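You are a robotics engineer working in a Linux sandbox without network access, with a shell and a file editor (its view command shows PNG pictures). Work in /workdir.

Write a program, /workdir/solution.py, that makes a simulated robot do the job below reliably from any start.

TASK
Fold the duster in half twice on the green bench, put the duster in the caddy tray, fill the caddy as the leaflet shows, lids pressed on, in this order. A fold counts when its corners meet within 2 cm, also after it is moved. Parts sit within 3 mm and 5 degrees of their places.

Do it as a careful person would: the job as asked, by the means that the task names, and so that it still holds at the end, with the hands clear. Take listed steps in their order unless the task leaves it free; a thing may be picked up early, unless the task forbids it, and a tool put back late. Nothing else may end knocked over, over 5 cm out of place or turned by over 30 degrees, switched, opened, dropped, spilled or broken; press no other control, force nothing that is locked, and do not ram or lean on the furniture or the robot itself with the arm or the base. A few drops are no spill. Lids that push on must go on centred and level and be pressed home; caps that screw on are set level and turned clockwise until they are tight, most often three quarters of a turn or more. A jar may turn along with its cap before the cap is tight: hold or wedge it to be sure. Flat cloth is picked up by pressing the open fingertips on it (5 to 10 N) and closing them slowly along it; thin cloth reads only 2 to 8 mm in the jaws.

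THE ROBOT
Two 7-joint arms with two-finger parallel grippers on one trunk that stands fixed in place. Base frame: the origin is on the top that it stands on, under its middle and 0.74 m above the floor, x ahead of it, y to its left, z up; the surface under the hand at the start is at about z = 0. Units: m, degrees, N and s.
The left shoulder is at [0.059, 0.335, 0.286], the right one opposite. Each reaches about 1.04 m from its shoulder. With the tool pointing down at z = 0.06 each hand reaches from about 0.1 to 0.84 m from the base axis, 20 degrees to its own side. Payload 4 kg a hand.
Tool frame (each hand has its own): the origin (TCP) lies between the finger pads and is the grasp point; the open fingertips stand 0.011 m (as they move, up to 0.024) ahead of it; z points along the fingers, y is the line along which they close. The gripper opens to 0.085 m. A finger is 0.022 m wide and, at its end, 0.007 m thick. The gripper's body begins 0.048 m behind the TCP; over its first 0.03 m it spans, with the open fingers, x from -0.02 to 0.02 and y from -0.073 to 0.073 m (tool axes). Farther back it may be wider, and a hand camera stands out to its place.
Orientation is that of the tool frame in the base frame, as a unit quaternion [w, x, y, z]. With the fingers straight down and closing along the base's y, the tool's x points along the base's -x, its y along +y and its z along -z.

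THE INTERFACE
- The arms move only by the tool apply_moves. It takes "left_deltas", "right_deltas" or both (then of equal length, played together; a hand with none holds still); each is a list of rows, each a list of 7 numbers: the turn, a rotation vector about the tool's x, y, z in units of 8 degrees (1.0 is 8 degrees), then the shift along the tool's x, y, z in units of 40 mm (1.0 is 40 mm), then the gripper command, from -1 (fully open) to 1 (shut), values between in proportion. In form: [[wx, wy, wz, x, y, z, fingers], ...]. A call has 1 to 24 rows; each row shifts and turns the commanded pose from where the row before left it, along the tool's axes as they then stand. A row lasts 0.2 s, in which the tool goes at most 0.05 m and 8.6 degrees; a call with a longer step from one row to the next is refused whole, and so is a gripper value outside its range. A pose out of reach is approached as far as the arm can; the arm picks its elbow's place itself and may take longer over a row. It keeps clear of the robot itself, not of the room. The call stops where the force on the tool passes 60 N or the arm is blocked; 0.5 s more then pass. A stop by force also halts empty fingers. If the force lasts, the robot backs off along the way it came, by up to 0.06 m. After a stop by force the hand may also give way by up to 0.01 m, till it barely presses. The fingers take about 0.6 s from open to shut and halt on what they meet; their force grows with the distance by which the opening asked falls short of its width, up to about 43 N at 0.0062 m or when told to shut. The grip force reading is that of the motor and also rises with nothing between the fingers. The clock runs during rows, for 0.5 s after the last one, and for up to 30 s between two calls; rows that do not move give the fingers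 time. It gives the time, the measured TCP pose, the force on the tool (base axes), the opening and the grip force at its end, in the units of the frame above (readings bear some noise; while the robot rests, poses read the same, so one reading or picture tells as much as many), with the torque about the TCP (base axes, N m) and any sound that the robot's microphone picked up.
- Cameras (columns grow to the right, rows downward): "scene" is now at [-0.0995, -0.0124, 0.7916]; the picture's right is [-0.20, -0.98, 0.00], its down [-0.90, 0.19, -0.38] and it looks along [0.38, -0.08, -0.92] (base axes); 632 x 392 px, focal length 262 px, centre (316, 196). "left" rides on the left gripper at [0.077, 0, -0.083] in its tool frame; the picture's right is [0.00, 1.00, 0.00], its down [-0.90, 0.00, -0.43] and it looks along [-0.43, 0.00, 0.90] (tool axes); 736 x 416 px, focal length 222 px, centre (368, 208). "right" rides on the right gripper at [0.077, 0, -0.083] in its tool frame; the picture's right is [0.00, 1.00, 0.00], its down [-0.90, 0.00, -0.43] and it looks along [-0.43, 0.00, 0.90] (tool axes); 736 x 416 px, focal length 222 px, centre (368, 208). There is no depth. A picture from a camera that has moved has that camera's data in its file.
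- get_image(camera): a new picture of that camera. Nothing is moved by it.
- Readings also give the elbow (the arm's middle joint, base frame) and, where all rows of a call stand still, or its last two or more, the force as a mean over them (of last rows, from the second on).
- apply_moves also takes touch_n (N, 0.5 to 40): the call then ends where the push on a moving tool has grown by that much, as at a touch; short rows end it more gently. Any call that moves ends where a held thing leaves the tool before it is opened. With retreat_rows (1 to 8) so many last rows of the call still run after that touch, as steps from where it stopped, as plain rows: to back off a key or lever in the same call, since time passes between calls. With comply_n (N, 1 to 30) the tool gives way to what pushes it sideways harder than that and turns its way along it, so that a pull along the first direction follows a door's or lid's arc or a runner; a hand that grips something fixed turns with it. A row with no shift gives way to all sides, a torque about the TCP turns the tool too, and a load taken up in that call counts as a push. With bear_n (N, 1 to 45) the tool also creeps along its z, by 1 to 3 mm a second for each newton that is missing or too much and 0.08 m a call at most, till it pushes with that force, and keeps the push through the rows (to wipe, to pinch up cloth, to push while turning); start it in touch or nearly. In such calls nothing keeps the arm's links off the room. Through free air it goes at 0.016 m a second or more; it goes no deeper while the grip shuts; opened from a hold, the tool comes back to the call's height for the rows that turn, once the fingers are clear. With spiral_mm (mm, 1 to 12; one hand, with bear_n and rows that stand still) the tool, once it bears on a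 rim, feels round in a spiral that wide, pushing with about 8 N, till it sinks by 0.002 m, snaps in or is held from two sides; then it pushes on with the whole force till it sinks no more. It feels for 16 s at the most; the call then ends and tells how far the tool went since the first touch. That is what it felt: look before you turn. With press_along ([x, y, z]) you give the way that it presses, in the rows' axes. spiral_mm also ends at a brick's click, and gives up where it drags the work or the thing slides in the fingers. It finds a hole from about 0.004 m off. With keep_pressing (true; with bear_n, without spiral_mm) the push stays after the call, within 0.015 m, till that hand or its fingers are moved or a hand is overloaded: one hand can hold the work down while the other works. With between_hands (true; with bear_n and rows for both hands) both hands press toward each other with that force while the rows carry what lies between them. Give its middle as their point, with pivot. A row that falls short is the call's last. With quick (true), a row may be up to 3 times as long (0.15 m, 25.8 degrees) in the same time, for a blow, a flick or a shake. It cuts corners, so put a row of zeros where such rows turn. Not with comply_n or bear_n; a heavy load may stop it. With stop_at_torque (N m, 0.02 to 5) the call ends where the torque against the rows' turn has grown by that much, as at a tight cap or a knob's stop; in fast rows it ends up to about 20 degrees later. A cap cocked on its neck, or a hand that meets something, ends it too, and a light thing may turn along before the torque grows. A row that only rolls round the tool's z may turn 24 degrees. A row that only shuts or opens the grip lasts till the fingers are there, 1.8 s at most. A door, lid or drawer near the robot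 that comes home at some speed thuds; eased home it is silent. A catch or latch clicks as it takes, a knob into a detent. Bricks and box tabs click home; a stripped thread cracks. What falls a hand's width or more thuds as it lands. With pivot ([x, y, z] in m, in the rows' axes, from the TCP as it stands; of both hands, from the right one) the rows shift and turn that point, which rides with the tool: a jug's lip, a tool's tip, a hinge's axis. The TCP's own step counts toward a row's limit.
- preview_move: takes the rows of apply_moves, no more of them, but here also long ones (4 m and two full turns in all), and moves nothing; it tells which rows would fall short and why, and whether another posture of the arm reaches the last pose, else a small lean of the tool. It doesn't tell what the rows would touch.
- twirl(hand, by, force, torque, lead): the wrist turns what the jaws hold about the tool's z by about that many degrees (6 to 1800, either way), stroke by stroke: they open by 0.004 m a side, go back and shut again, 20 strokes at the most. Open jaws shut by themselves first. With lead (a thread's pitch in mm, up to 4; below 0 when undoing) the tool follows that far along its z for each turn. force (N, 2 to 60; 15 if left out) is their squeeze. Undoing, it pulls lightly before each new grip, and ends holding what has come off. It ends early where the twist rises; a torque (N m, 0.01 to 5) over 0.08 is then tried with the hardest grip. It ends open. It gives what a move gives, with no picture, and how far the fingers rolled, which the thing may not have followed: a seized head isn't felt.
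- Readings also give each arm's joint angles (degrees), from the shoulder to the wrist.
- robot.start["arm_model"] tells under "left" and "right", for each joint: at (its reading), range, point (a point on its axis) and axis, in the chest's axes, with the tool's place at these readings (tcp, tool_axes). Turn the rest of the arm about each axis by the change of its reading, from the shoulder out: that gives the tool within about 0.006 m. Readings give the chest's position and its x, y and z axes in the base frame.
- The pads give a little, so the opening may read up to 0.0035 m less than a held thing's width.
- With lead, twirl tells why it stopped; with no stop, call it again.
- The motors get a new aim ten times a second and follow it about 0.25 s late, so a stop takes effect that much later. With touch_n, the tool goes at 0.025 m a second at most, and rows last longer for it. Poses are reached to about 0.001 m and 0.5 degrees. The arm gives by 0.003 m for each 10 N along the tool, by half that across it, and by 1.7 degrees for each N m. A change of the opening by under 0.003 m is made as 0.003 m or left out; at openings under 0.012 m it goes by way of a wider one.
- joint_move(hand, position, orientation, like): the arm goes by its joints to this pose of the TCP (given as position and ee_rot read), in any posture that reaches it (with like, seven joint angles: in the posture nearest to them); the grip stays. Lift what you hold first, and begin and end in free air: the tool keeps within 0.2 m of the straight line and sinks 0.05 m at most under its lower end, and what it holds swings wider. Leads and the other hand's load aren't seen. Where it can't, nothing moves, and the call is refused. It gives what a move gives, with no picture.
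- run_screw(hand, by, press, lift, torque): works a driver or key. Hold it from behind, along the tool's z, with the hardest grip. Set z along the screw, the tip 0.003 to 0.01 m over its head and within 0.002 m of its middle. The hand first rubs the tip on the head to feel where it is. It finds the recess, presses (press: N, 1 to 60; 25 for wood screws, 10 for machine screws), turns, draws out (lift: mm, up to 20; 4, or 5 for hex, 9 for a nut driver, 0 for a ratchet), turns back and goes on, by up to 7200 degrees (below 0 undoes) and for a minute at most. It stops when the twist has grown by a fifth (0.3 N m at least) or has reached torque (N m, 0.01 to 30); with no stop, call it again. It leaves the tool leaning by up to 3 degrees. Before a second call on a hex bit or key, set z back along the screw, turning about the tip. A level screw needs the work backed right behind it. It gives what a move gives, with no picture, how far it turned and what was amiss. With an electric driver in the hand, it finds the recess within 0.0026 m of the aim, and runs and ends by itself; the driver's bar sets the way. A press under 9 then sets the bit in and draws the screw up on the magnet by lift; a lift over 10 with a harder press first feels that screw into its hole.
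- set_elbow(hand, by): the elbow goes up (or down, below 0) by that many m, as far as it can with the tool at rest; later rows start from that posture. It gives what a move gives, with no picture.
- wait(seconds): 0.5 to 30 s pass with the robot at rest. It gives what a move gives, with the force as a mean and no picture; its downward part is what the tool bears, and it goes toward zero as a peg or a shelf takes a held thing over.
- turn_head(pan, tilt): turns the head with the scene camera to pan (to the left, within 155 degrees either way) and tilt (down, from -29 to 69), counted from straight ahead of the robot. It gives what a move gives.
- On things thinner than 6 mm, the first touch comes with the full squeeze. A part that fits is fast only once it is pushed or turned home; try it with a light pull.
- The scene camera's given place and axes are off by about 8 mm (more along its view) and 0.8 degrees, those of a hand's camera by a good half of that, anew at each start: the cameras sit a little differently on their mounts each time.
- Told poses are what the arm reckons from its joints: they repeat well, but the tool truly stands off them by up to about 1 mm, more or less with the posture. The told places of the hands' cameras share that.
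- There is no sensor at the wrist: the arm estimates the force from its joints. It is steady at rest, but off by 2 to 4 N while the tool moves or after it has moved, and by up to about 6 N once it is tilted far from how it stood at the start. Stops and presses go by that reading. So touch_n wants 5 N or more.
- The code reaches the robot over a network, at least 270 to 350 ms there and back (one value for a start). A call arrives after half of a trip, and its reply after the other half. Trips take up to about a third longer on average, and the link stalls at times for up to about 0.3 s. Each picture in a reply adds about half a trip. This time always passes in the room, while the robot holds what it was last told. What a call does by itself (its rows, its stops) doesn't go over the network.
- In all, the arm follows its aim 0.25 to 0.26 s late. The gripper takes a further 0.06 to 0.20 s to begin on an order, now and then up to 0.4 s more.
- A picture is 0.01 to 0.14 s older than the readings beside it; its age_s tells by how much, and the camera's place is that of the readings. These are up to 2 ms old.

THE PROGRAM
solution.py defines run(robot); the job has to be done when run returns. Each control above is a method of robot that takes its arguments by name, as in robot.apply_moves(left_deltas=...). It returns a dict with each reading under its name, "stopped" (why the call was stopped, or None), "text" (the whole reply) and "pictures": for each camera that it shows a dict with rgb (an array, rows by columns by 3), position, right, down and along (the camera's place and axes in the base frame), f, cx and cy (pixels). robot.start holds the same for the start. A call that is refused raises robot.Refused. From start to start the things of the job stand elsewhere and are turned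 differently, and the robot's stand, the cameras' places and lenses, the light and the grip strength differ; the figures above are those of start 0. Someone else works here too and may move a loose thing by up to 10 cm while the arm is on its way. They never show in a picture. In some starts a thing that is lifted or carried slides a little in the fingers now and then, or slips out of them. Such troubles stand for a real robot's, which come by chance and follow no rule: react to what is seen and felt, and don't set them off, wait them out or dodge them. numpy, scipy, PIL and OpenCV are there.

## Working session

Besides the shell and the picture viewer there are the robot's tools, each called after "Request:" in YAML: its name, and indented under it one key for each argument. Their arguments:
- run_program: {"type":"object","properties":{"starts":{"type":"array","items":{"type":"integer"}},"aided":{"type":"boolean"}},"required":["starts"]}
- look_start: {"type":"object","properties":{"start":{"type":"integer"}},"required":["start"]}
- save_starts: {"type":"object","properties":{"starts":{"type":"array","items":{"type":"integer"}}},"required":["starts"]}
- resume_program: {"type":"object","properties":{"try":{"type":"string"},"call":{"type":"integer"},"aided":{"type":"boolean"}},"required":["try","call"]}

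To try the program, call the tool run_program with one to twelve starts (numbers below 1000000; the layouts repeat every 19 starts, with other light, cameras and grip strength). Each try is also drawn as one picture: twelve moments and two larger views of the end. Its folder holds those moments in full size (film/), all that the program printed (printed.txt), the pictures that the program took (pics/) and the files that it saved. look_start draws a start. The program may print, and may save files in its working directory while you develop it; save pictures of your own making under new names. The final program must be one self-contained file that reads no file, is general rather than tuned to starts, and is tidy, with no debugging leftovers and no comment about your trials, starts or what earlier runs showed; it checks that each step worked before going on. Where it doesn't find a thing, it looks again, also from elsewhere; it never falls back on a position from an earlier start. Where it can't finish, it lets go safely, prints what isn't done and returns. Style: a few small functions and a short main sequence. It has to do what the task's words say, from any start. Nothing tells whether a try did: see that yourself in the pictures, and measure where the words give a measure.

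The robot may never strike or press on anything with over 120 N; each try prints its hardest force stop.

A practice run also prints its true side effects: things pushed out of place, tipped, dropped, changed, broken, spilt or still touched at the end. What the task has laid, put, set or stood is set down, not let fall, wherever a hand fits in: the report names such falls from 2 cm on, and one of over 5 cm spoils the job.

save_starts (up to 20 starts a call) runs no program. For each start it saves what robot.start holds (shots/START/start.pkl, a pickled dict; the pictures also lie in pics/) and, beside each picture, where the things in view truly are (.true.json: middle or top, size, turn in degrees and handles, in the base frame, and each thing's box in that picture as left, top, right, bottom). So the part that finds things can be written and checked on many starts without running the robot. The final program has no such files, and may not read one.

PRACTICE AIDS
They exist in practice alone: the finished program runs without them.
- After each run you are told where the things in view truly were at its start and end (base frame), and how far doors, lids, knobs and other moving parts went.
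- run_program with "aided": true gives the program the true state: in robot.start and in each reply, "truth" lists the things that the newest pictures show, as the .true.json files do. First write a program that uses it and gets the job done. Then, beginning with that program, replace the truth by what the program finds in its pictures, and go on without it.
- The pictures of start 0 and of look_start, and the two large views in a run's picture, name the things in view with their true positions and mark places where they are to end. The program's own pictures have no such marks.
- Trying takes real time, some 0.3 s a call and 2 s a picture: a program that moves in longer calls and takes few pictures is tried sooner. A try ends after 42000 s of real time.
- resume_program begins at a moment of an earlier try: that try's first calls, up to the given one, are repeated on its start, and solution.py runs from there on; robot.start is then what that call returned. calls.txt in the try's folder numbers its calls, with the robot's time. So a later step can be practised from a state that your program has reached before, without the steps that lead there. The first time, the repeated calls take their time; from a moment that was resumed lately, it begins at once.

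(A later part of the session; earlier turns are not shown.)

```bash
cd /workdir && dev/lg.sh 030 60 170 | awk '/VIEW 379/{on=1} on{print}' | grep -E "^ *(up|VIEW)" | sed -E 's/ t [0-9]+ L None.*open/ /' | head -18; dev/lg.sh 030 62 170 | awk '/VIEW 317/{on=1} on{print}' | grep -E "^ *(up|VIEW)" | sed -E 's/ t [0-9]+ L None.*open/ /' | head -12
```

```text
VIEW 379  0.71 2h4 0-15
    up 0.208 0.208 1 392 [0.0024,0.0035] [[2,42,46],[10,-223,69],[38,-226,252],[-7,30,241]]
VIEW 406  0.87 off [7,7,45,11] z[1,12,4,1] hh-
    up 0.235 0.244 1 422 [0.0032,0.0024] [[25,-245,55],[36,-248,234],[0,24,255],[12,4,94]]
VIEW 436  0.84 off [4,56,3,12] z[1,14,1,1] hhh
    up 0.205 0.244 1 453 [0.0028,0.0021] [[28,-255,254],[23,15,276],[-5,29,45],[37,-222,78]]
VIEW 467  0.88 off [57,6,9,10] z[1,11,2,1] -hh
    up 0.210 0.210 -1 480 [0.0028,0.0021] [[28,-257,51],[19,11,48],[-21,19,285],[32,-233,248]]
VIEW 494  0.94 off [61,6,5,1] z[1,11,1,2] hhh
    up 0.244 0.244 1 508 [0.0024,0.0024] [[40,-270,253],[15,19,254],[-5,24,45],[34,-228,70]]
VIEW 522  0.87 off [55,3,6,6] z[1,9,1,2] hhh
    up 0.242 0.244 1 537 [0.0046,0.0032] [[15,-263,257],[20,18,260],[-8,51,106],[36,-205,101]]
VIEW 551  0.83 off [57,3,6,7] z[5,11,1,2] hhh
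    up 0.212 0.212 -1 565 [0.0028,0.0024] [[56,-259,45],[19,11,53],[-16,16,267],[35,-239,250]]
VIEW 579  0.83 off [34,12,4,4] z[1,12,2,1] hhh
    up 0.244 0.244 1 592 [0.0028,0.0028] [[23,-263,253],[19,17,257],[-2,27,45],[35,-226,64]]
VIEW 606  0.86 off [37,3,7,22] z[1,11,3,1] hh
    up 0.224 0.224 -1 619 [0.0028,0.0024] [[38,-264,56],[23,5,48],[-12,17,254],[33,-246,246]]
VIEW 317  0.7 1-12 2-22 3h4
    up 0.205 0.205 -1 332 [0.002,0.0032] [[-3,-240,62],[-3,14,62],[-26,21,261],[8,-221,246]]
VIEW 350  0.9 off [6,7,8,6] z[1,1,7,7] h--
    up 0.225 0.225 -1 364 [0.002,0.0029] [[22,-266,62],[-9,15,59],[-28,28,272],[4,-236,248]]
VIEW 378  0.85 off [21,4,9,6] z[1,1,2,8] hh-h
    up 0.225 0.244 -1 393 [0.002,0.0023] [[-3,-269,62],[-4,2,68],[-23,13,259],[6,-260,253]]
VIEW 407  0.85 off [10,13,10,2] z[1,1,1,7] hh-
    up 0.234 0.244 1 421 [0.0023,0.0029] [[4,24,252],[5,3,47],[16,-271,51],[42,-249,255]]
VIEW 435  0.85 off [4,11,21,20] z[1,1,8,6] hhh
    up 0.244 0.244 1 449 [0.0032,0.0023] [[10,22,251],[9,9,87],[26,-246,56],[49,-262,259]]
VIEW 463  0.75 2h7 3h5 0h2
    up 0.244 0.244 1 477 [0.0048,0.0023] [[20,29,268],[-3,14,109],[23,-253,86],[46,-260,261]]
```

```bash
cd /workdir && python3 dev/t_at.py 029 5 54:29,43,59,74 47:48 56:33,48,63,78 39:48 && python3 -c "
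import cv2; im=cv2.imread('/workdir/v/a.png'); cv2.imwrite('/workdir/v/a.png',cv2.resize(im,None,fx=.8,fy=.8,interpolation=cv2.INTER_AREA))"; for s in 54 56; do dev/cl.sh 029 $s 8 | grep drag | tr '\n' ' '; echo; done; python3 dev/seq.py 028 | cut -c1-110;  python3 dev/seq.py 027 | cut -c1-110
```

```text
drag [414,415] [650,350] drag [413,354] [280,230] drag [581,356] [650,560] 
drag [394,419] [650,350] drag [420,343] [280,230] drag [293,449] [280,560] 
0 32:.25 d 47:.58 S 71:.84 S 97:L2g[3,4] S 165:L4g16 S 187:g15
1 29:.2 d 43:.48 S 67:.85 S 94:L2g[4,4] S 167:L4g19 S 189:g20
2 30:.25 d 45:.58 S 70:.83 S 94:L2g[6,5] S 162:L4g15 S 184:g17
4 34:.21 d 49:.54 S 73:.84 S 99:L2g[3,4] S 167:L4g21 S 189:g17
5 31:.25 d 45:.55 S 69:.85 S 95:L2g[3,5] S 168:L4g17 S 190:L4g17
12 29:.21 d 43:.45 d 59:.51 d 75:.51 S 101:.84 S 125:L2g[29,5] S 193:L4g19 S 215:L4g16
13 28:.21 d 43:.5 S 67:.85 S 93:L2g[6,5] S 166:.35
14 29:.25 d 44:.54 S 69:.83 S 93:L2g[4,4] S 161:L4g16 S 183:L4g15
15 29:.23 d 44:.59 S 69:.84 S 93:L2g[5,6] S 166:L4g17 S 188:L4g17
16 32:.2 d 46:.24 d 60:.4 d 75:.68 S 100:.78 d 119:.83 d 134:.85 S 159:.82 S 184:L2g[4,8] S 252:L4g28 S !duste
17 31:.22 d 47:.54 S 73:.88 S 100:L2g[16,3] S 173:L4g14 S 196:L4g14
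18 31:.2 d 46:.4 d 61:.46 d 76:.51 S 102:.78 S 125:.81 d 140:.89 d 155:.87 S 180:.84 S 206:L2g[23,4] S !duster
0 32:.25 d 47:.58 S 71:.84 S 99:L2g[5,3] S 135:L4g20 S 169:g23
1 32:.2 d 47:.47 S 71:.84 S 100:L2g[2,2] S 136:L4g29 S 159:L4g20
2 30:.25 d 45:.58 S 70:.82 S 96:L2g[6,5] S 132:.3
3 32:.23 d 47:.54 S 71:.83 S 100:L2g[5,3] S 136:L4g18 S 170:g18
4 31:.21 d 45:.54 d 61:.93 S 86:.84 S 109:.82 S 137:.51 S 161:.44 d 176:.5 d 191:.75 d 206:.83 d !duster is no
5 31:.25 d 46:.56 S 70:.85 S 96:L2g[19,5] S 132:L4g36 S 156:g50
6 32:.25 d 47:.55 S 71:.85 S 97:L2g[5,4] S 133:L4g23 S 167:g26
7 32:.25 d 47:.52 S 71:.83 S 99:L2g[6,5] S 135:L4g17 S 157:L4g22
8 29:.25 d 44:.6 S 68:.85 S 94:L2g[9,8] S 130:L4g36 S 154:g32
9 34:.22 d 49:.49 S 73:.83 S 106:L2g[8,4] S 142:L4g53 S 176:g71
10 30:.22 d 45:.54 S 69:.82 S 97:L2g[6,9] S 133:L4g19 S 157:L4g65
11 34:.25 d 49:.54 S 73:.85 S 102:L2g[4,5] S 138:L4g26 S 161:L4g18
```

View /workdir/v/a.png

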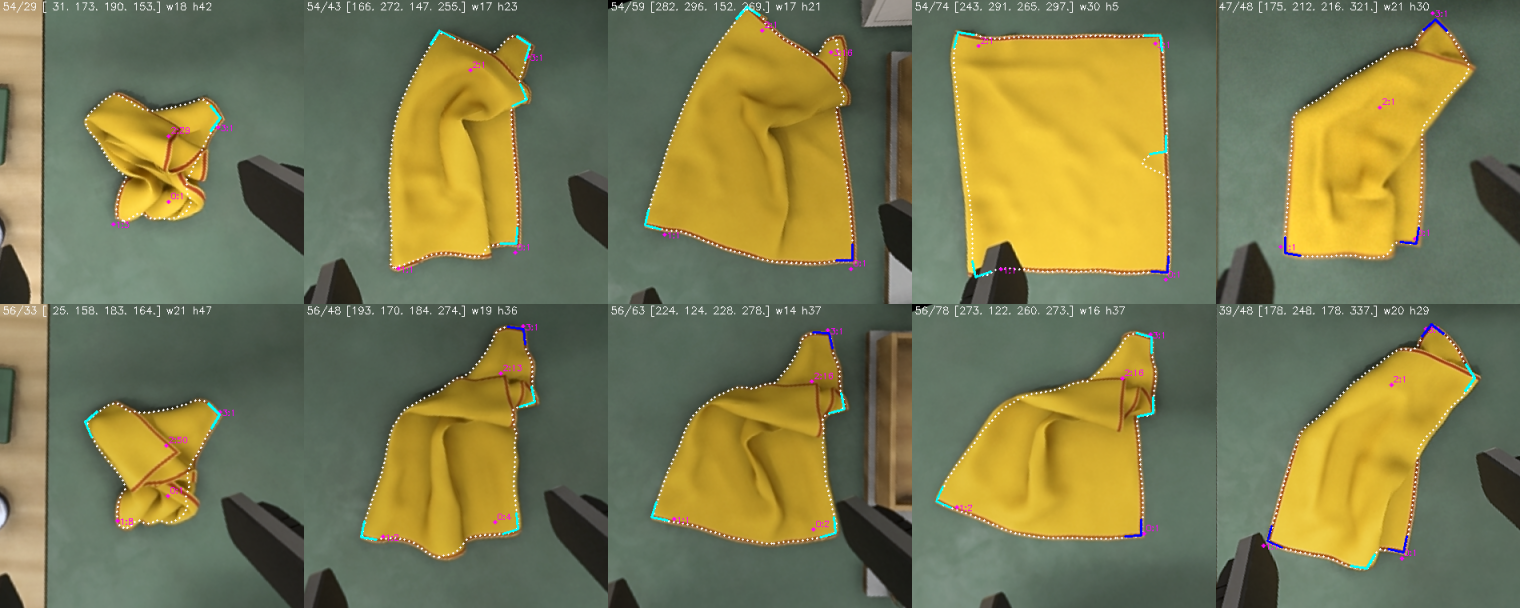

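```bash
cd /workdir && sed -n '/^def picture_of/,/^def look/p;/^def look/,/^$/p' src/40_see.py; sed -n '/^def calibrate/,/^def /p' src/50_caddy.py | head -32
```

```text
def picture_of(rig, camera, shot):
    rgb = shot["rgb"].astype(np.float32)
    if camera not in rig.white:
        rig.white[camera] = white_of(rgb)
    axes = Rotation.from_matrix(np.transpose([shot["right"], shot["down"], shot["along"]])).as_matrix()
    before, after = rig.mount.get(camera, (np.eye(4), np.eye(4)))
    picture = Picture(rgb / rig.white[camera], before @ pose(shot["position"], axes) @ after, shot["f"],
                      np.array([shot["cx"], shot["cy"]]) - 0.5, np.pad(np.ones(np.subtract(rgb.shape[:2], 4), np.uint8), 2))
    for hand in HANDS:
        for piece in hand_hulls(rig.width(hand)):
            corners = apply(rig.tool(hand), piece)
            if hand == camera or ((corners - picture.camera[:3, 3]) @ axes[:, 2]).min() > 0.01:
                cv2.fillConvexPoly(picture.free, cv2.convexHull(picture.project(corners).clip(-9000, 9000).astype(np.int32)), 0)
    return picture


def look(rig, camera):
def look(rig, camera):
    return picture_of(rig, camera, rig.robot.get_image(camera=camera)["pictures"][camera])

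def calibrate(rig, hand, pictures, tools, doubt):
    """Find how a hand's camera truly sits, from views of caddy and board taken with the hand turned different ways."""
    drift = pose(np.mean([apply(tool, CAMERA) - p.camera[:3, 3] for p, tool in zip(pictures, tools)], axis=0))
    shape, caddy = Shape(*BODY, *POCKETS, BOARD), rig.room.caddy
    values, borne = fit_edges(
        [(shape, p) for p in pictures],
        lambda v: [p.camera @ inv(drift @ p.camera @ nudge(v[3:])) @ caddy @ slide(v) for p in pictures],
        [doubt, doubt, doubt, 0.005, 0.005, 0.01, 0.008, 0.008, 0.008], (16, 16, 12, 12, 9, 9, 6, 6, 4, 4, 3, 2, 2, 2))
    log('  calibrate', hand, (values * 1000).round(1), (borne[:, 0] / borne[:, 1]).round(2))
    if borne[:, 0].sum() < 0.6 * borne[:, 1].sum():
        raise Trouble(f"the caddy is not clearly seen by the {hand} hand")
    rig.mount[hand] = drift, nudge(values[3:])
    rig.room.board = rig.room.caddy = caddy @ slide(values)
    for picture in pictures:
        picture.camera = drift @ picture.camera @ nudge(values[3:])


def without(picture, parts):
```

```bash
cd /workdir && cat > dev/views.py <<'E'
# calibrated overviews of recorded runs, cached: for key,P,d in views('029','030')
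import sys,re,os; sys.path.insert(0,'/workdir/dev')
from t_top import *
def pair(r,n):
    I=[i for i,x in enumerate(r.shots) if x['cam']=='left' and x['call']<=n][-2:]
    d=[t for t in r.shots[I[-1]]['truth'] or [] if t['name']=='duster']
    return [r.pic(i) for i in I],(d[0] if d else None)
def opened(run):
    r=Rec(ns,run); L=open(run+'/log.txt').read(); v=np.array(eval(re.search(r'calibrate left (\[.*?\])',L)[1]))/1000
    i=[i for i,x in enumerate(r.shots) if x['cam']=='left'][0]; p=r.pic(i)
    r.rig.mount['left']=pose(apply(r.rig.tool('left'),CAMERA)-p.camera[:3,3]),nudge(v[3:])
    return r,L
def centre(P,d): return d['centre'] if d else TopView(P,P[1].camera[:3,3]*[1,1,0]).middle
def views(*runs):
    for run in sorted(sum([glob.glob(f'/workdir/runs/{x}_start*') for x in runs],[])):
        r,L=opened(run)
        for n in map(int,re.findall(r'VIEW (\d+)',L)):
            P,d=pair(r,n); yield f"{run.split('start')[1]}/{n}",P,d
if __name__=='__main__':   # views.py RUN cols scale S:calls
    out=[]
    for arg in sys.argv[4:]:
        s,cs=arg.split(':'); r,L=opened(f'runs/{sys.argv[1]}_start{s}')
        for n in map(int,cs.split(',')):
            P,d=pair(r,n); V=TopView(P,centre(P,d)); out.append(show(V,P[1:],d and d['own_corners'],text=f'{s}/{n}'))
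    k=float(sys.argv[3]); cv2.imwrite('v/a.png',cv2.resize(grid(out,int(sys.argv[2])),None,fx=k,fy=k,interpolation=cv2.INTER_AREA))
E
cat > /tmp/t.py <<'E'
import sys; sys.path.insert(0,'/workdir/dev')
from views import *
D=[];last=None
for key,P,d in views('029','030'):
    if not d or d['centre']==last: continue
    last=d['centre']
    try: V=TopView(P,d['centre'])
    except Trouble: continue
    C=np.array(d['own_corners']); 
    steps = unit(V.outline - np.roll(V.outline, 12, axis=0)); bend = np.cross(steps, np.roll(steps, -12, axis=0))[:, 2]
    for i in np.flatnonzero((bend > 0.6) & (bend == ndimage.maximum_filter1d(bend, 25, mode="wrap"))):
        c=V.corner(i,5,19); f={}
        for name,img,lo,hi in (('flat',V.flat_hem,.001,.006),('any',V.any_hem,-.002,.007)):
            along, depth = np.meshgrid(np.arange(0.005, 0.02, 0.002), np.arange(lo,hi, 0.001))
            f[name]=[V.at(img, c.point + along[..., None] * a + depth[..., None] * b).max(axis=0).mean() for a, b in (c.sides, c.sides[::-1])]
        k=np.argmin(norm((C-c.point)[:,:2])); D.append((key,norm((C[k]-c.point)[:2]),C[k,2],bend[i],angle_between(*c.sides),norm(c.point-V.outline[i]),*f['flat'],*f['any']))
pickle.dump(D,open('/tmp/corners.pkl','wb'))
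E
time python3 /tmp/t.py; cat > /tmp/t2.py <<'E'
import pickle,numpy as np
D=pickle.load(open('/tmp/corners.pkl','rb')); K=np.array([d[0] for d in D]); A=np.array([d[1:] for d in D]); off,z,bend,ang,gap=A[:,:5].T; fl,an=A[:,5:7],A[:,7:9]
true=off<.009; false=off>.016; print(len(A),true.sum(),false.sum())
def ev(n,m): print(n,'true',(m&true).sum(),'false',(m&false).sum())
geo=(bend>.75)&(abs(ang-95)<18)&(gap<.006); ev('geo',geo)
ev('old',geo&(fl.min(1)>np.maximum(.22,.65*fl.max(1))))
for a in (18,25,32):
  for g in (.006,.009):
    geo=(bend>.6)&(abs(ang-92)<a)&(gap<g)
    for t,r in ((.22,.55),(.26,.65),(.3,.7)): ev(f'any a{a} g{g} t{t} r{r}',geo&(an.min(1)>np.maximum(t,r*an.max(1))))
E
python3 /tmp/t2.py
```

```text
1821 656 1045
geo true 537 false 601
old true 469 false 2
any a18 g0.006 t0.22 r0.55 true 529 false 51
any a18 g0.006 t0.26 r0.65 true 526 false 25
any a18 g0.006 t0.3 r0.7 true 511 false 11
any a18 g0.009 t0.22 r0.55 true 529 false 51
any a18 g0.009 t0.26 r0.65 true 526 false 25
any a18 g0.009 t0.3 r0.7 true 511 false 11
any a25 g0.006 t0.22 r0.55 true 541 false 58
any a25 g0.006 t0.26 r0.65 true 538 false 27
any a25 g0.006 t0.3 r0.7 true 522 false 12
any a25 g0.009 t0.22 r0.55 true 541 false 58
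any a25 g0.009 t0.26 r0.65 true 538 false 27
any a25 g0.009 t0.3 r0.7 true 522 false 12
any a32 g0.006 t0.22 r0.55 true 558 false 76
any a32 g0.006 t0.26 r0.65 true 554 false 38
any a32 g0.006 t0.3 r0.7 true 538 false 20
any a32 g0.009 t0.22 r0.55 true 558 false 76
any a32 g0.009 t0.26 r0.65 true 554 false 38
any a32 g0.009 t0.3 r0.7 true 538 false 20
real	0m34.740s
user	0m32.961s
sys	0m1.776s
```

```bash
cd /workdir && cat >> /tmp/t2.py <<'E'
print()
geo=(bend>.6)&(abs(ang-92)<30)&(gap<.007); new=geo&(an.min(1)>np.maximum(.28,.68*an.max(1)))
old=(bend>.75)&(abs(ang-95)<18)&(gap<.006)&(fl.min(1)>np.maximum(.22,.65*fl.max(1)))
ev('new',new); ev('both',new|old)
for k,a,t,n,o in zip(K,A,true,new,old):
    if int(k.split('/')[1])<82 and ((t and not o) or (not t and n)): print(k,'T' if t else 'F',int(n),(a[:2]*1000).round(),a[2].round(2),a[3].round(),a[5:].round(2))
E
python3 /tmp/t2.py | sed -n '/^new/,$p'
```

```text
new true 544 false 21
both true 546 false 21
38/30 T 0 [ 9. 14.] 1.0 51.0 [-0.02 -0.05  0.08  0.45]
39/33 T 0 [5. 1.] 0.85 82.0 [ 0.04 -0.    0.2   0.35]
41/35 T 0 [7. 1.] 1.0 59.0 [-0.01  0.01  0.31  0.1 ]
46/30 T 0 [7. 9.] 0.98 66.0 [0.1  0.06 0.21 0.4 ]
46/30 T 0 [6. 6.] 1.0 47.0 [0.01 0.05 0.27 0.11]
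47/33 T 0 [6. 3.] 0.89 75.0 [0.05 0.03 0.17 0.24]
48/31 F 1 [44. 21.] 0.86 96.0 [0.31 0.1  0.46 0.31]
48/31 T 0 [ 8. 21.] 0.99 89.0 [ 0.06 -0.04  0.19  0.43]
48/31 T 0 [3. 5.] 1.0 59.0 [-0.    0.02  0.18  0.1 ]
49/30 T 0 [6. 4.] 0.84 81.0 [0.07 0.01 0.18 0.31]
49/44 T 1 [0. 2.] 0.96 76.0 [0.35 0.33 0.47 0.41]
51/33 T 0 [5. 3.] 0.83 88.0 [0.12 0.04 0.27 0.35]
54/29 T 0 [6. 3.] 0.89 75.0 [ 0.03 -0.02  0.13  0.4 ]
54/59 T 1 [ 8. 16.] 1.0 66.0 [0.15 0.04 0.41 0.53]
57/30 T 0 [ 9. 14.] 1.0 55.0 [-0.   -0.01  0.1   0.35]
58/36 T 0 [9. 5.] 1.0 37.0 [-0.05 -0.07  0.2   0.12]
58/36 T 0 [4. 1.] 0.84 80.0 [-0.06 -0.18  0.15  0.25]
58/54 F 1 [50.  1.] 0.95 99.0 [0.12 0.07 0.46 0.35]
58/54 T 1 [2. 5.] 0.92 99.0 [0.18 0.22 0.39 0.37]
59/32 T 0 [6. 1.] 0.94 84.0 [-0.01  0.02  0.31  0.11]
59/32 F 1 [40. 18.] 0.84 116.0 [0.04 0.13 0.41 0.28]
60/33 T 0 [7. 1.] 1.0 61.0 [-0.01  0.01  0.3   0.1 ]
60/33 T 1 [2. 1.] 0.92 99.0 [0.29 0.21 0.36 0.35]
61/67 T 0 [6. 1.] 0.73 104.0 [0.21 0.18 0.29 0.26]
62/35 T 0 [1. 1.] 0.86 99.0 [0.22 0.13 0.34 0.23]
62/35 T 0 [ 8. 10.] 0.93 82.0 [ 0.01 -0.01  0.27  0.4 ]
62/53 T 0 [6. 1.] 0.85 145.0 [0.48 0.36 0.51 0.44]
63/31 T 1 [1. 1.] 0.92 96.0 [0.33 0.22 0.4  0.35]
63/31 T 0 [ 9. 17.] 1.0 56.0 [ 0.01 -0.02  0.15  0.41]
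65/30 T 0 [9. 9.] 0.99 64.0 [0.07 0.   0.17 0.43]
65/30 T 0 [6. 6.] 1.0 44.0 [-0.01  0.04  0.27  0.31]
67/33 T 0 [7. 1.] 0.66 162.0 [ 0.18 -0.02  0.48  0.54]
67/33 F 1 [45. 21.] 0.87 93.0 [0.29 0.11 0.51 0.37]
67/33 T 0 [3. 5.] 1.0 62.0 [-0.01 -0.    0.17  0.12]
67/51 T 1 [0. 1.] 0.93 91.0 [0.22 0.26 0.31 0.42]
73/33 T 0 [6. 3.] 0.9 75.0 [ 0.04 -0.01  0.14  0.28]
75/48 T 0 [3. 1.] 0.84 135.0 [0.18 0.17 0.31 0.2 ]
75/65 T 1 [4. 1.] 0.99 102.0 [-0.01  0.14  0.34  0.3 ]
```

```bash
cd /workdir && dev/cl.sh 029 56 12 140; dev/cl.sh 029 54 8 140; dev/cl.sh 030 73 8 140; dev/cl.sh 028 12 10 140
```

```text
VIEW 33 [342,502] [26,158,182,163] bl [4,1,14,16] w 20 hem 47 o.2 3h2 2-117
drag [394,419] [650,350]
VIEW 48 [510,422] [192,168,191,277] bl [16,11,5,11] w 18 hem 37 o.43 0-30 2-55 3h3 1-26
drag [420,343] [280,230]
VIEW 63 [370,315] [223,126,225,277] bl [16,8,1,16] w 14 hem 36 o.46 0-30 2-54 3h2 1-27
drag [293,449] [280,560]
VIEW 78 [333,413] [272,125,255,272] bl [12,28,1,15] w 17 hem 37 o.51 0h4 2-57 3h3 1-27
pinched 89 [.65,.19] [[-55,-218,1],[-28,1,1],[107,-192,16],[159,-230,1]]
hung 0.202 0.224 -1 94 [.59,.19] [[33,-237,248],[-13,-9,250],[-26,9,43],[43,-248,55]]
VIEW 104 [442,451] [249,251,284,255] bl [1,4,9,5] w 13 hem 4 o.77 0-43 3h2 2h3 1-49
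pinched 115 [.25,.25] [[-123,-282,1],[-155,-43,1],[22,29,1],[53,-257,1]]
hung 0.245 0.244 1 117 [.25,.25] [[35,-273,53],[21,-18,50],[2,22,250],[30,-259,248]]
VIEW 29 [372,499] [34,169,188,151] bl [2,1,28,12] w 18 hem 42 o.2 3h2 2-113
drag [414,415] [650,350]
VIEW 43 [525,430] [166,269,146,249] bl [2,11,25,1] w 16 hem 23 o.46 0h3 3-67 3h2 2-55
no room
drag [413,354] [280,230]
VIEW 59 [404,338] [278,289,151,263] bl [24,9,21,8] w 17 hem 21 o.65 0h2 2-27 1-26
drag [581,356] [650,560]
VIEW 74 [520,443] [240,285,261,290] bl [5,3,7,3] w 3 hem 5 o.85 off [3,34,39,4] z[1,1,1,1]
VIEW 33 [372,499] [31,166,189,152] bl [3,1,27,13] w 17 hem 46 o.2 3h2 2-113 1-5
drag [413,413] [650,350]
VIEW 48 [519,422] [161,171,196,267] bl [1,4,2,17] w 13 hem 41 o.41 0h4 3h2 1-20
ACT norooma
ACT noroomh
ACT c
TROUBLE the fingers closed on nothing
VIEW 64 [510,419] [169,164,194,263] bl [2,4,2,14] w 13 hem 40 o.41 0h3 2-63 3h2 1-21
VIEW 29 [399,493] [32,186,201,150] bl [2,2,46,15] w 20 hem 52 o.21 3-2 2-33
drag [455,420] [650,350]
VIEW 43 [506,428] [219,181,213,260] bl [1,28,2,21] w 20 hem 37 o.45 0h4 2-67 3h1 1-28
no room
drag [423,334] [280,230]
VIEW 59 [372,328] [261,129,238,266] bl [15,19,0,11] w 20 hem 37 o.51 0h4 2-64 3h2 1-31
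no room
drag [315,477] [280,560]
VIEW 75 [337,414] [293,156,246,263] bl [7,50,2,17] w 22 hem 37 o.51 0h4 2-68 3h3 1-30
pinched 86 [(.24,17),(.24,0)]
```

```bash
cd /workdir && cat > /tmp/e.py <<'E'
import sys; sys.path.insert(0,'/workdir/dev')
from ed import sub
p='/workdir/src/85_cloth.py'; s=open(p).read(); old=open('/workdir/dev/old_85_v8.py').read()
def cut(a,b,new):
    global s
    i=s.index(a); j=s.index(b,i); s=s[:i]+new+s[j:]
cut('def draw_out','def single_holds','''def draw_out(rig, view):
    """Draw the duster along by a corner, which pulls out what lies loose. A heap is drawn away from the robot."""
    moves, heaped = [], view.area < 0.35 * SIDE ** 2
    for goal in (beside(rig, *place) for place in ((0.65, 0.35), (0.65, 0.56), (0.28, 0.56), (0.26, 0.35), (0.28, 0.23), (0.42, 0.23))):
        furthest = view.corner_towards(unit(level(goal - view.middle)))
        for corner, worth in [(c, 1 + 0.6 * c.hemmed) for c in view.corners] + [(furthest, 0.3)]:
            way = level(goal - corner.point)
            outward = np.interp(angle_between(way, corner.point - view.middle), [50 + 30 * heaped, 90], [1, 0])
            gain = 50 + np.maximum(-view.folds() @ unit(way), 0).sum() + 300 * heaped * unit(way)[0]
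            moves.append((worth * outward * gain * min(norm(way), 0.24), corner, goal))
    for _, corner, goal in sorted(moves, key=lambda move: -move[0])[:12]:
        spot = corner.point + 0.014 * unit(corner.sides.sum(axis=0))
        if ground(rig, spot[None])[0] == 0:
            with suppress(NoRoom):
                log('  drag', mm(corner.point[:2] - beside(rig, 0, 0)[:2]), mm(goal[:2] - beside(rig, 0, 0)[:2]))
                return drag_along(rig, view, spot, goal)
    raise NoRoom("the duster is out of reach")


''')
s=s.replace('view.closed_side()','view.folds().sum(axis=0)')
cut('def single_holds','def edge_pairs','''def hang(rig, view):
    """Lift the duster where the fingers have most room, till it falls open, and trail it onto the bench."""
    spots = view.points(np.argwhere(grown(view.mask, -12))[::50])
    spot = spots[np.argmax(rig.gaps(spots[:, None] * [1, 1, 0] + 0.05 * Z, 0).clip(max=0.045) - 0.02 * norm(beside(rig, 0.3, 0.4) - spots))]
    spot = level(spot, ground(rig, spot[None])[0] + 0.04)
    trail = [(beside(rig, x, 0.42) + z * Z, 270, 0, 0) for x, z in ((0.28, 0.38), (0.29, 0.33), (0.54, 0.04), (0.57, 0.012))]
    above, *moves = (holding(rig, [{"left": hold}])[0] for hold in [(spot, 200, 0, 0), (level(spot, 0.15), 200, 0, 0), *trail])
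    rig.jaws({"left": 0.035})
    rig.travel("left", above["left"], *(move["left"] for move in moves))
    rig.glide({"left": [shifted(above["left"], -0.055 * Z)]}, 0.015, touch_n=6)
    shut_on(rig, ["left"], 7)
    log('ACT H' + mm([rig.width('left') * 10]))
    carry(rig, moves[:2], 0.15)
    carry(rig, moves[2:], 0.12)
    release(rig, stepped(moves[-1], 0.06 * Z), 0.025)
    return beside(rig, 0.44, 0.42)


''')
s=s.replace('def edge_pairs(view):','def edge_pairs(view, shortest):').replace("if 0.115 < norm(line) < 0.31 and","if (0.13 if pair[1].hemmed else shortest) < norm(line) < 0.31 and")
cut('def smooth_out','def spread','''def smooth_out(rig, way):
    """Open the pinches on the bench, so that the fingertips wipe them flat."""
    rub(rig, HANDS, 0.045, on_top(rig, HANDS, 4), {h: shifted(rig.tool(h), 0.022 * way) for h in HANDS})
    with suppress(Slipped):
        rig.glide({h: [shifted(rig.tool(h), 0.02 * Z)] for h in HANDS}, 0.05)
    rig.glide({h: [raised(rig.tool(h), 0.085)] for h in HANDS}, 0.08)


def shake(rig, way):
    pass


''')
s=s.replace(", (0.245, 0.006), (0.317, 0.006))]",", (0.247, 0.006), (0.269, 0.006))]").replace(", onward, 8 if view.area > 0.53 * SIDE ** 2 else LIGHT)",", onward)").replace("LIGHT = 3\n","")
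s=s.replace("onward, force=8):","onward):").replace("    shut_on(rig, list(grips), force)\n","    shut_on(rig, list(grips), 8)\n")
s=s.replace("    carry(rig, down(span)[:-1])\n    cnote(rig, 'down', HANDS)\n","    shake(rig, way)\n    carry(rig, down(span)[:-1])\n")
cut('def advance','def spot_duster','''def loosen(rig, view, stuck):
    """Get the duster to lie more open than it does. Where the last step was of no use, try other means."""
    if ground(rig, view.middle[None])[0] == 0 and stuck < 2:
        for pair in edge_pairs(view, 0.115 if stuck else 0.16 if view.area > 0.35 * SIDE ** 2 else 1):
            try:
                return spread(rig, view, *pair)
            except NoRoom as why:
                log('ACT n' + str(why)[4:5])
        with suppress(NoRoom):
            return draw_out(rig, view)
    with suppress(NoRoom):
        return hang(rig, view)
    return draw_out(rig, view)


def advance(rig, view, stuck, fussy):
    """Take the next step with the duster, going by how it lies. Gives where it should be afterwards."""
    if ground(rig, view.middle[None])[0] == 0:
        with suppress(NoRoom):
            if view.layers == 4:
                return stow(rig, view)
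            if view.layers == 2:
                return fold_again(rig, view)
            if (ends := view.middle_line()) is not None and sum(corner.hemmed for corner in view.corners) >= 4 * fussy:
                return fold_once(rig, view, ends)
    return loosen(rig, view, stuck)


''')
s=s.replace('''            middle, area = advance(rig, view, stuck=abs(view.area / area - 1) < 0.08 and area < 0.65 * SIDE ** 2), view.area
''','''            stuck = (stuck + 1) % 3 if area - 0.01 < view.area < min(area + 0.005, 0.65 * SIDE ** 2) else 0
            area, middle = view.area, advance(rig, view, stuck, fussy=attempt % 10 < 7)
''').replace('''    area = 1
    for _ in range(22):''','''    area = stuck = 0
    for attempt in range(30):''')
open(p,'w').write(s)
sub('80_cloth_see','''    def closed_side(self):
        """The direction in which the outline is a fold and not a hem."""
        return self.rim[0][~self.rim[1]].sum(axis=0)
''','''    def folds(self):
        """The normals of those parts of the outline that show no hem."""
        return self.rim[0][~self.rim[1]]
''')
E
python3 /tmp/e.py; cat > dev/exp15.py <<'E'
EX={'n':0,'k':0}
def corners_now(rig):
    rig.robot.get_image(camera='left'); return tc(rig)[0]
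def shake(rig,way):
    v=(int(abs(rig.robot.start['pictures']['left']['rgb'].sum()))+EX['k'])%4; EX['k']+=1; home={h:rig.tool(h) for h in HANDS}; side=heading(95)
    steps=[[.07*Z,-.07*Z]*4,[.1*way,-.1*way]*4,[.04*way]*2+[-.04*way]*2+[.04*way]*2+[-.04*way]*2,[.04*way]+[.04*side,-.04*side]*4+[-.04*way]][v]
    a=corners_now(rig)
    rig.play({h:[[0,0,0,*(home[h][:3,:3].T@s/.04),1] for s in steps+[0*X]*8] for h in HANDS},quick=True)
    b=corners_now(rig); rig.glide({h:[home[h]] for h in HANDS})
    def low(C):
        i=np.argsort(C[:,2])[:2]; i=i[np.argsort(C[i,1])]; return f"{i.tolist()} w{norm(np.subtract(*C[i]))*1000:.0f} z{mm(C[i,2])}"
    if a is not None and b is not None: log('SHAKE',v,low(a),'->',low(b),[rig.width(h) for h in HANDS])
def advance(rig,view,stuck,fussy):
    EX['n']+=1
    if EX['n']>7: raise SystemExit
    return loosen(rig,view,stuck)
_run=run
def run(robot):
    with suppress(SystemExit): _run(robot)
def print(*a): pass
E
dev/build.sh dev/notes.py dev/exp15.py; sed -i 's/advance(rig,V,stuck)/advance(rig,V,2*stuck if stuck else int(reset),True)/' dev/t_dry.py; dev/dry.sh "0" "1" | cut -c1-420
```

```text
DUPLICATES ['shake', 'advance', 'run']
0 [ 0.42 -0.11] | hang H[40] 36s | near S-[40,40] 45s | far S+[40,40] 47s | f1far S-[40,40] 46s | f1 43s | r2 S-[40,40] 46s | f2 61s | r4 s10-[40,40] 57s | h4 H[40] 42s | stow 37s | tray H[40] 39s | kite s12-[40,40] 56s
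1 [ 0.36 -0.16] | hang H[40] 36s | near S-[40,40] 48s | far S+[40,40] 47s | f1far 47s | f1 47s | r2 S-[40,40] 57s | f2 65s | r4 s10-[40,40] 59s | h4 H[40] 42s | stow 36s | tray H[40] 54s | kite s12-[40,40] 54s
```

```bash
cd /workdir && ls && ls runs | tail -20 && wc -l src/*.py solution.py && cat dev/exp15.py
```

```text
__pycache__
calls.pkl
dev
pics
runs
shots
solution.py
src
start0
v
029_start45
029_start46
029_start47
029_start48
029_start49
029_start51
029_start54
029_start56
030_start57
030_start58
030_start59
030_start60
030_start61
030_start62
030_start63
030_start64
030_start65
030_start67
030_start73
030_start75
   119 src/10_geom.py
   117 src/20_arm.py
   247 src/30_rig.py
   122 src/40_see.py
   141 src/45_shape.py
    82 src/50_caddy.py
   156 src/55_parts.py
   134 src/60_plan.py
   151 src/70_fill.py
   165 src/80_cloth_see.py
   405 src/85_cloth.py
    68 src/90_main.py
  1985 solution.py
  3892 total
EX={'n':0,'k':0}
def corners_now(rig):
    rig.robot.get_image(camera='left'); return tc(rig)[0]
def shake(rig,way):
    v=(int(abs(rig.robot.start['pictures']['left']['rgb'].sum()))+EX['k'])%4; EX['k']+=1; home={h:rig.tool(h) for h in HANDS}; side=heading(95)
    steps=[[.07*Z,-.07*Z]*4,[.1*way,-.1*way]*4,[.04*way]*2+[-.04*way]*2+[.04*way]*2+[-.04*way]*2,[.04*way]+[.04*side,-.04*side]*4+[-.04*way]][v]
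    a=corners_now(rig)
    rig.play({h:[[0,0,0,*(home[h][:3,:3].T@s/.04),1] for s in steps+[0*X]*8] for h in HANDS},quick=True)
    b=corners_now(rig); rig.glide({h:[home[h]] for h in HANDS})
    def low(C):
        i=np.argsort(C[:,2])[:2]; i=i[np.argsort(C[i,1])]; return f"{i.tolist()} w{norm(np.subtract(*C[i]))*1000:.0f} z{mm(C[i,2])}"
    if a is not None and b is not None: log('SHAKE',v,low(a),'->',low(b),[rig.width(h) for h in HANDS])
def advance(rig,view,stuck,fussy):
    EX['n']+=1
    if EX['n']>7: raise SystemExit
    return loosen(rig,view,stuck)
_run=run
def run(robot):
    with suppress(SystemExit): _run(robot)
def print(*a): pass
```

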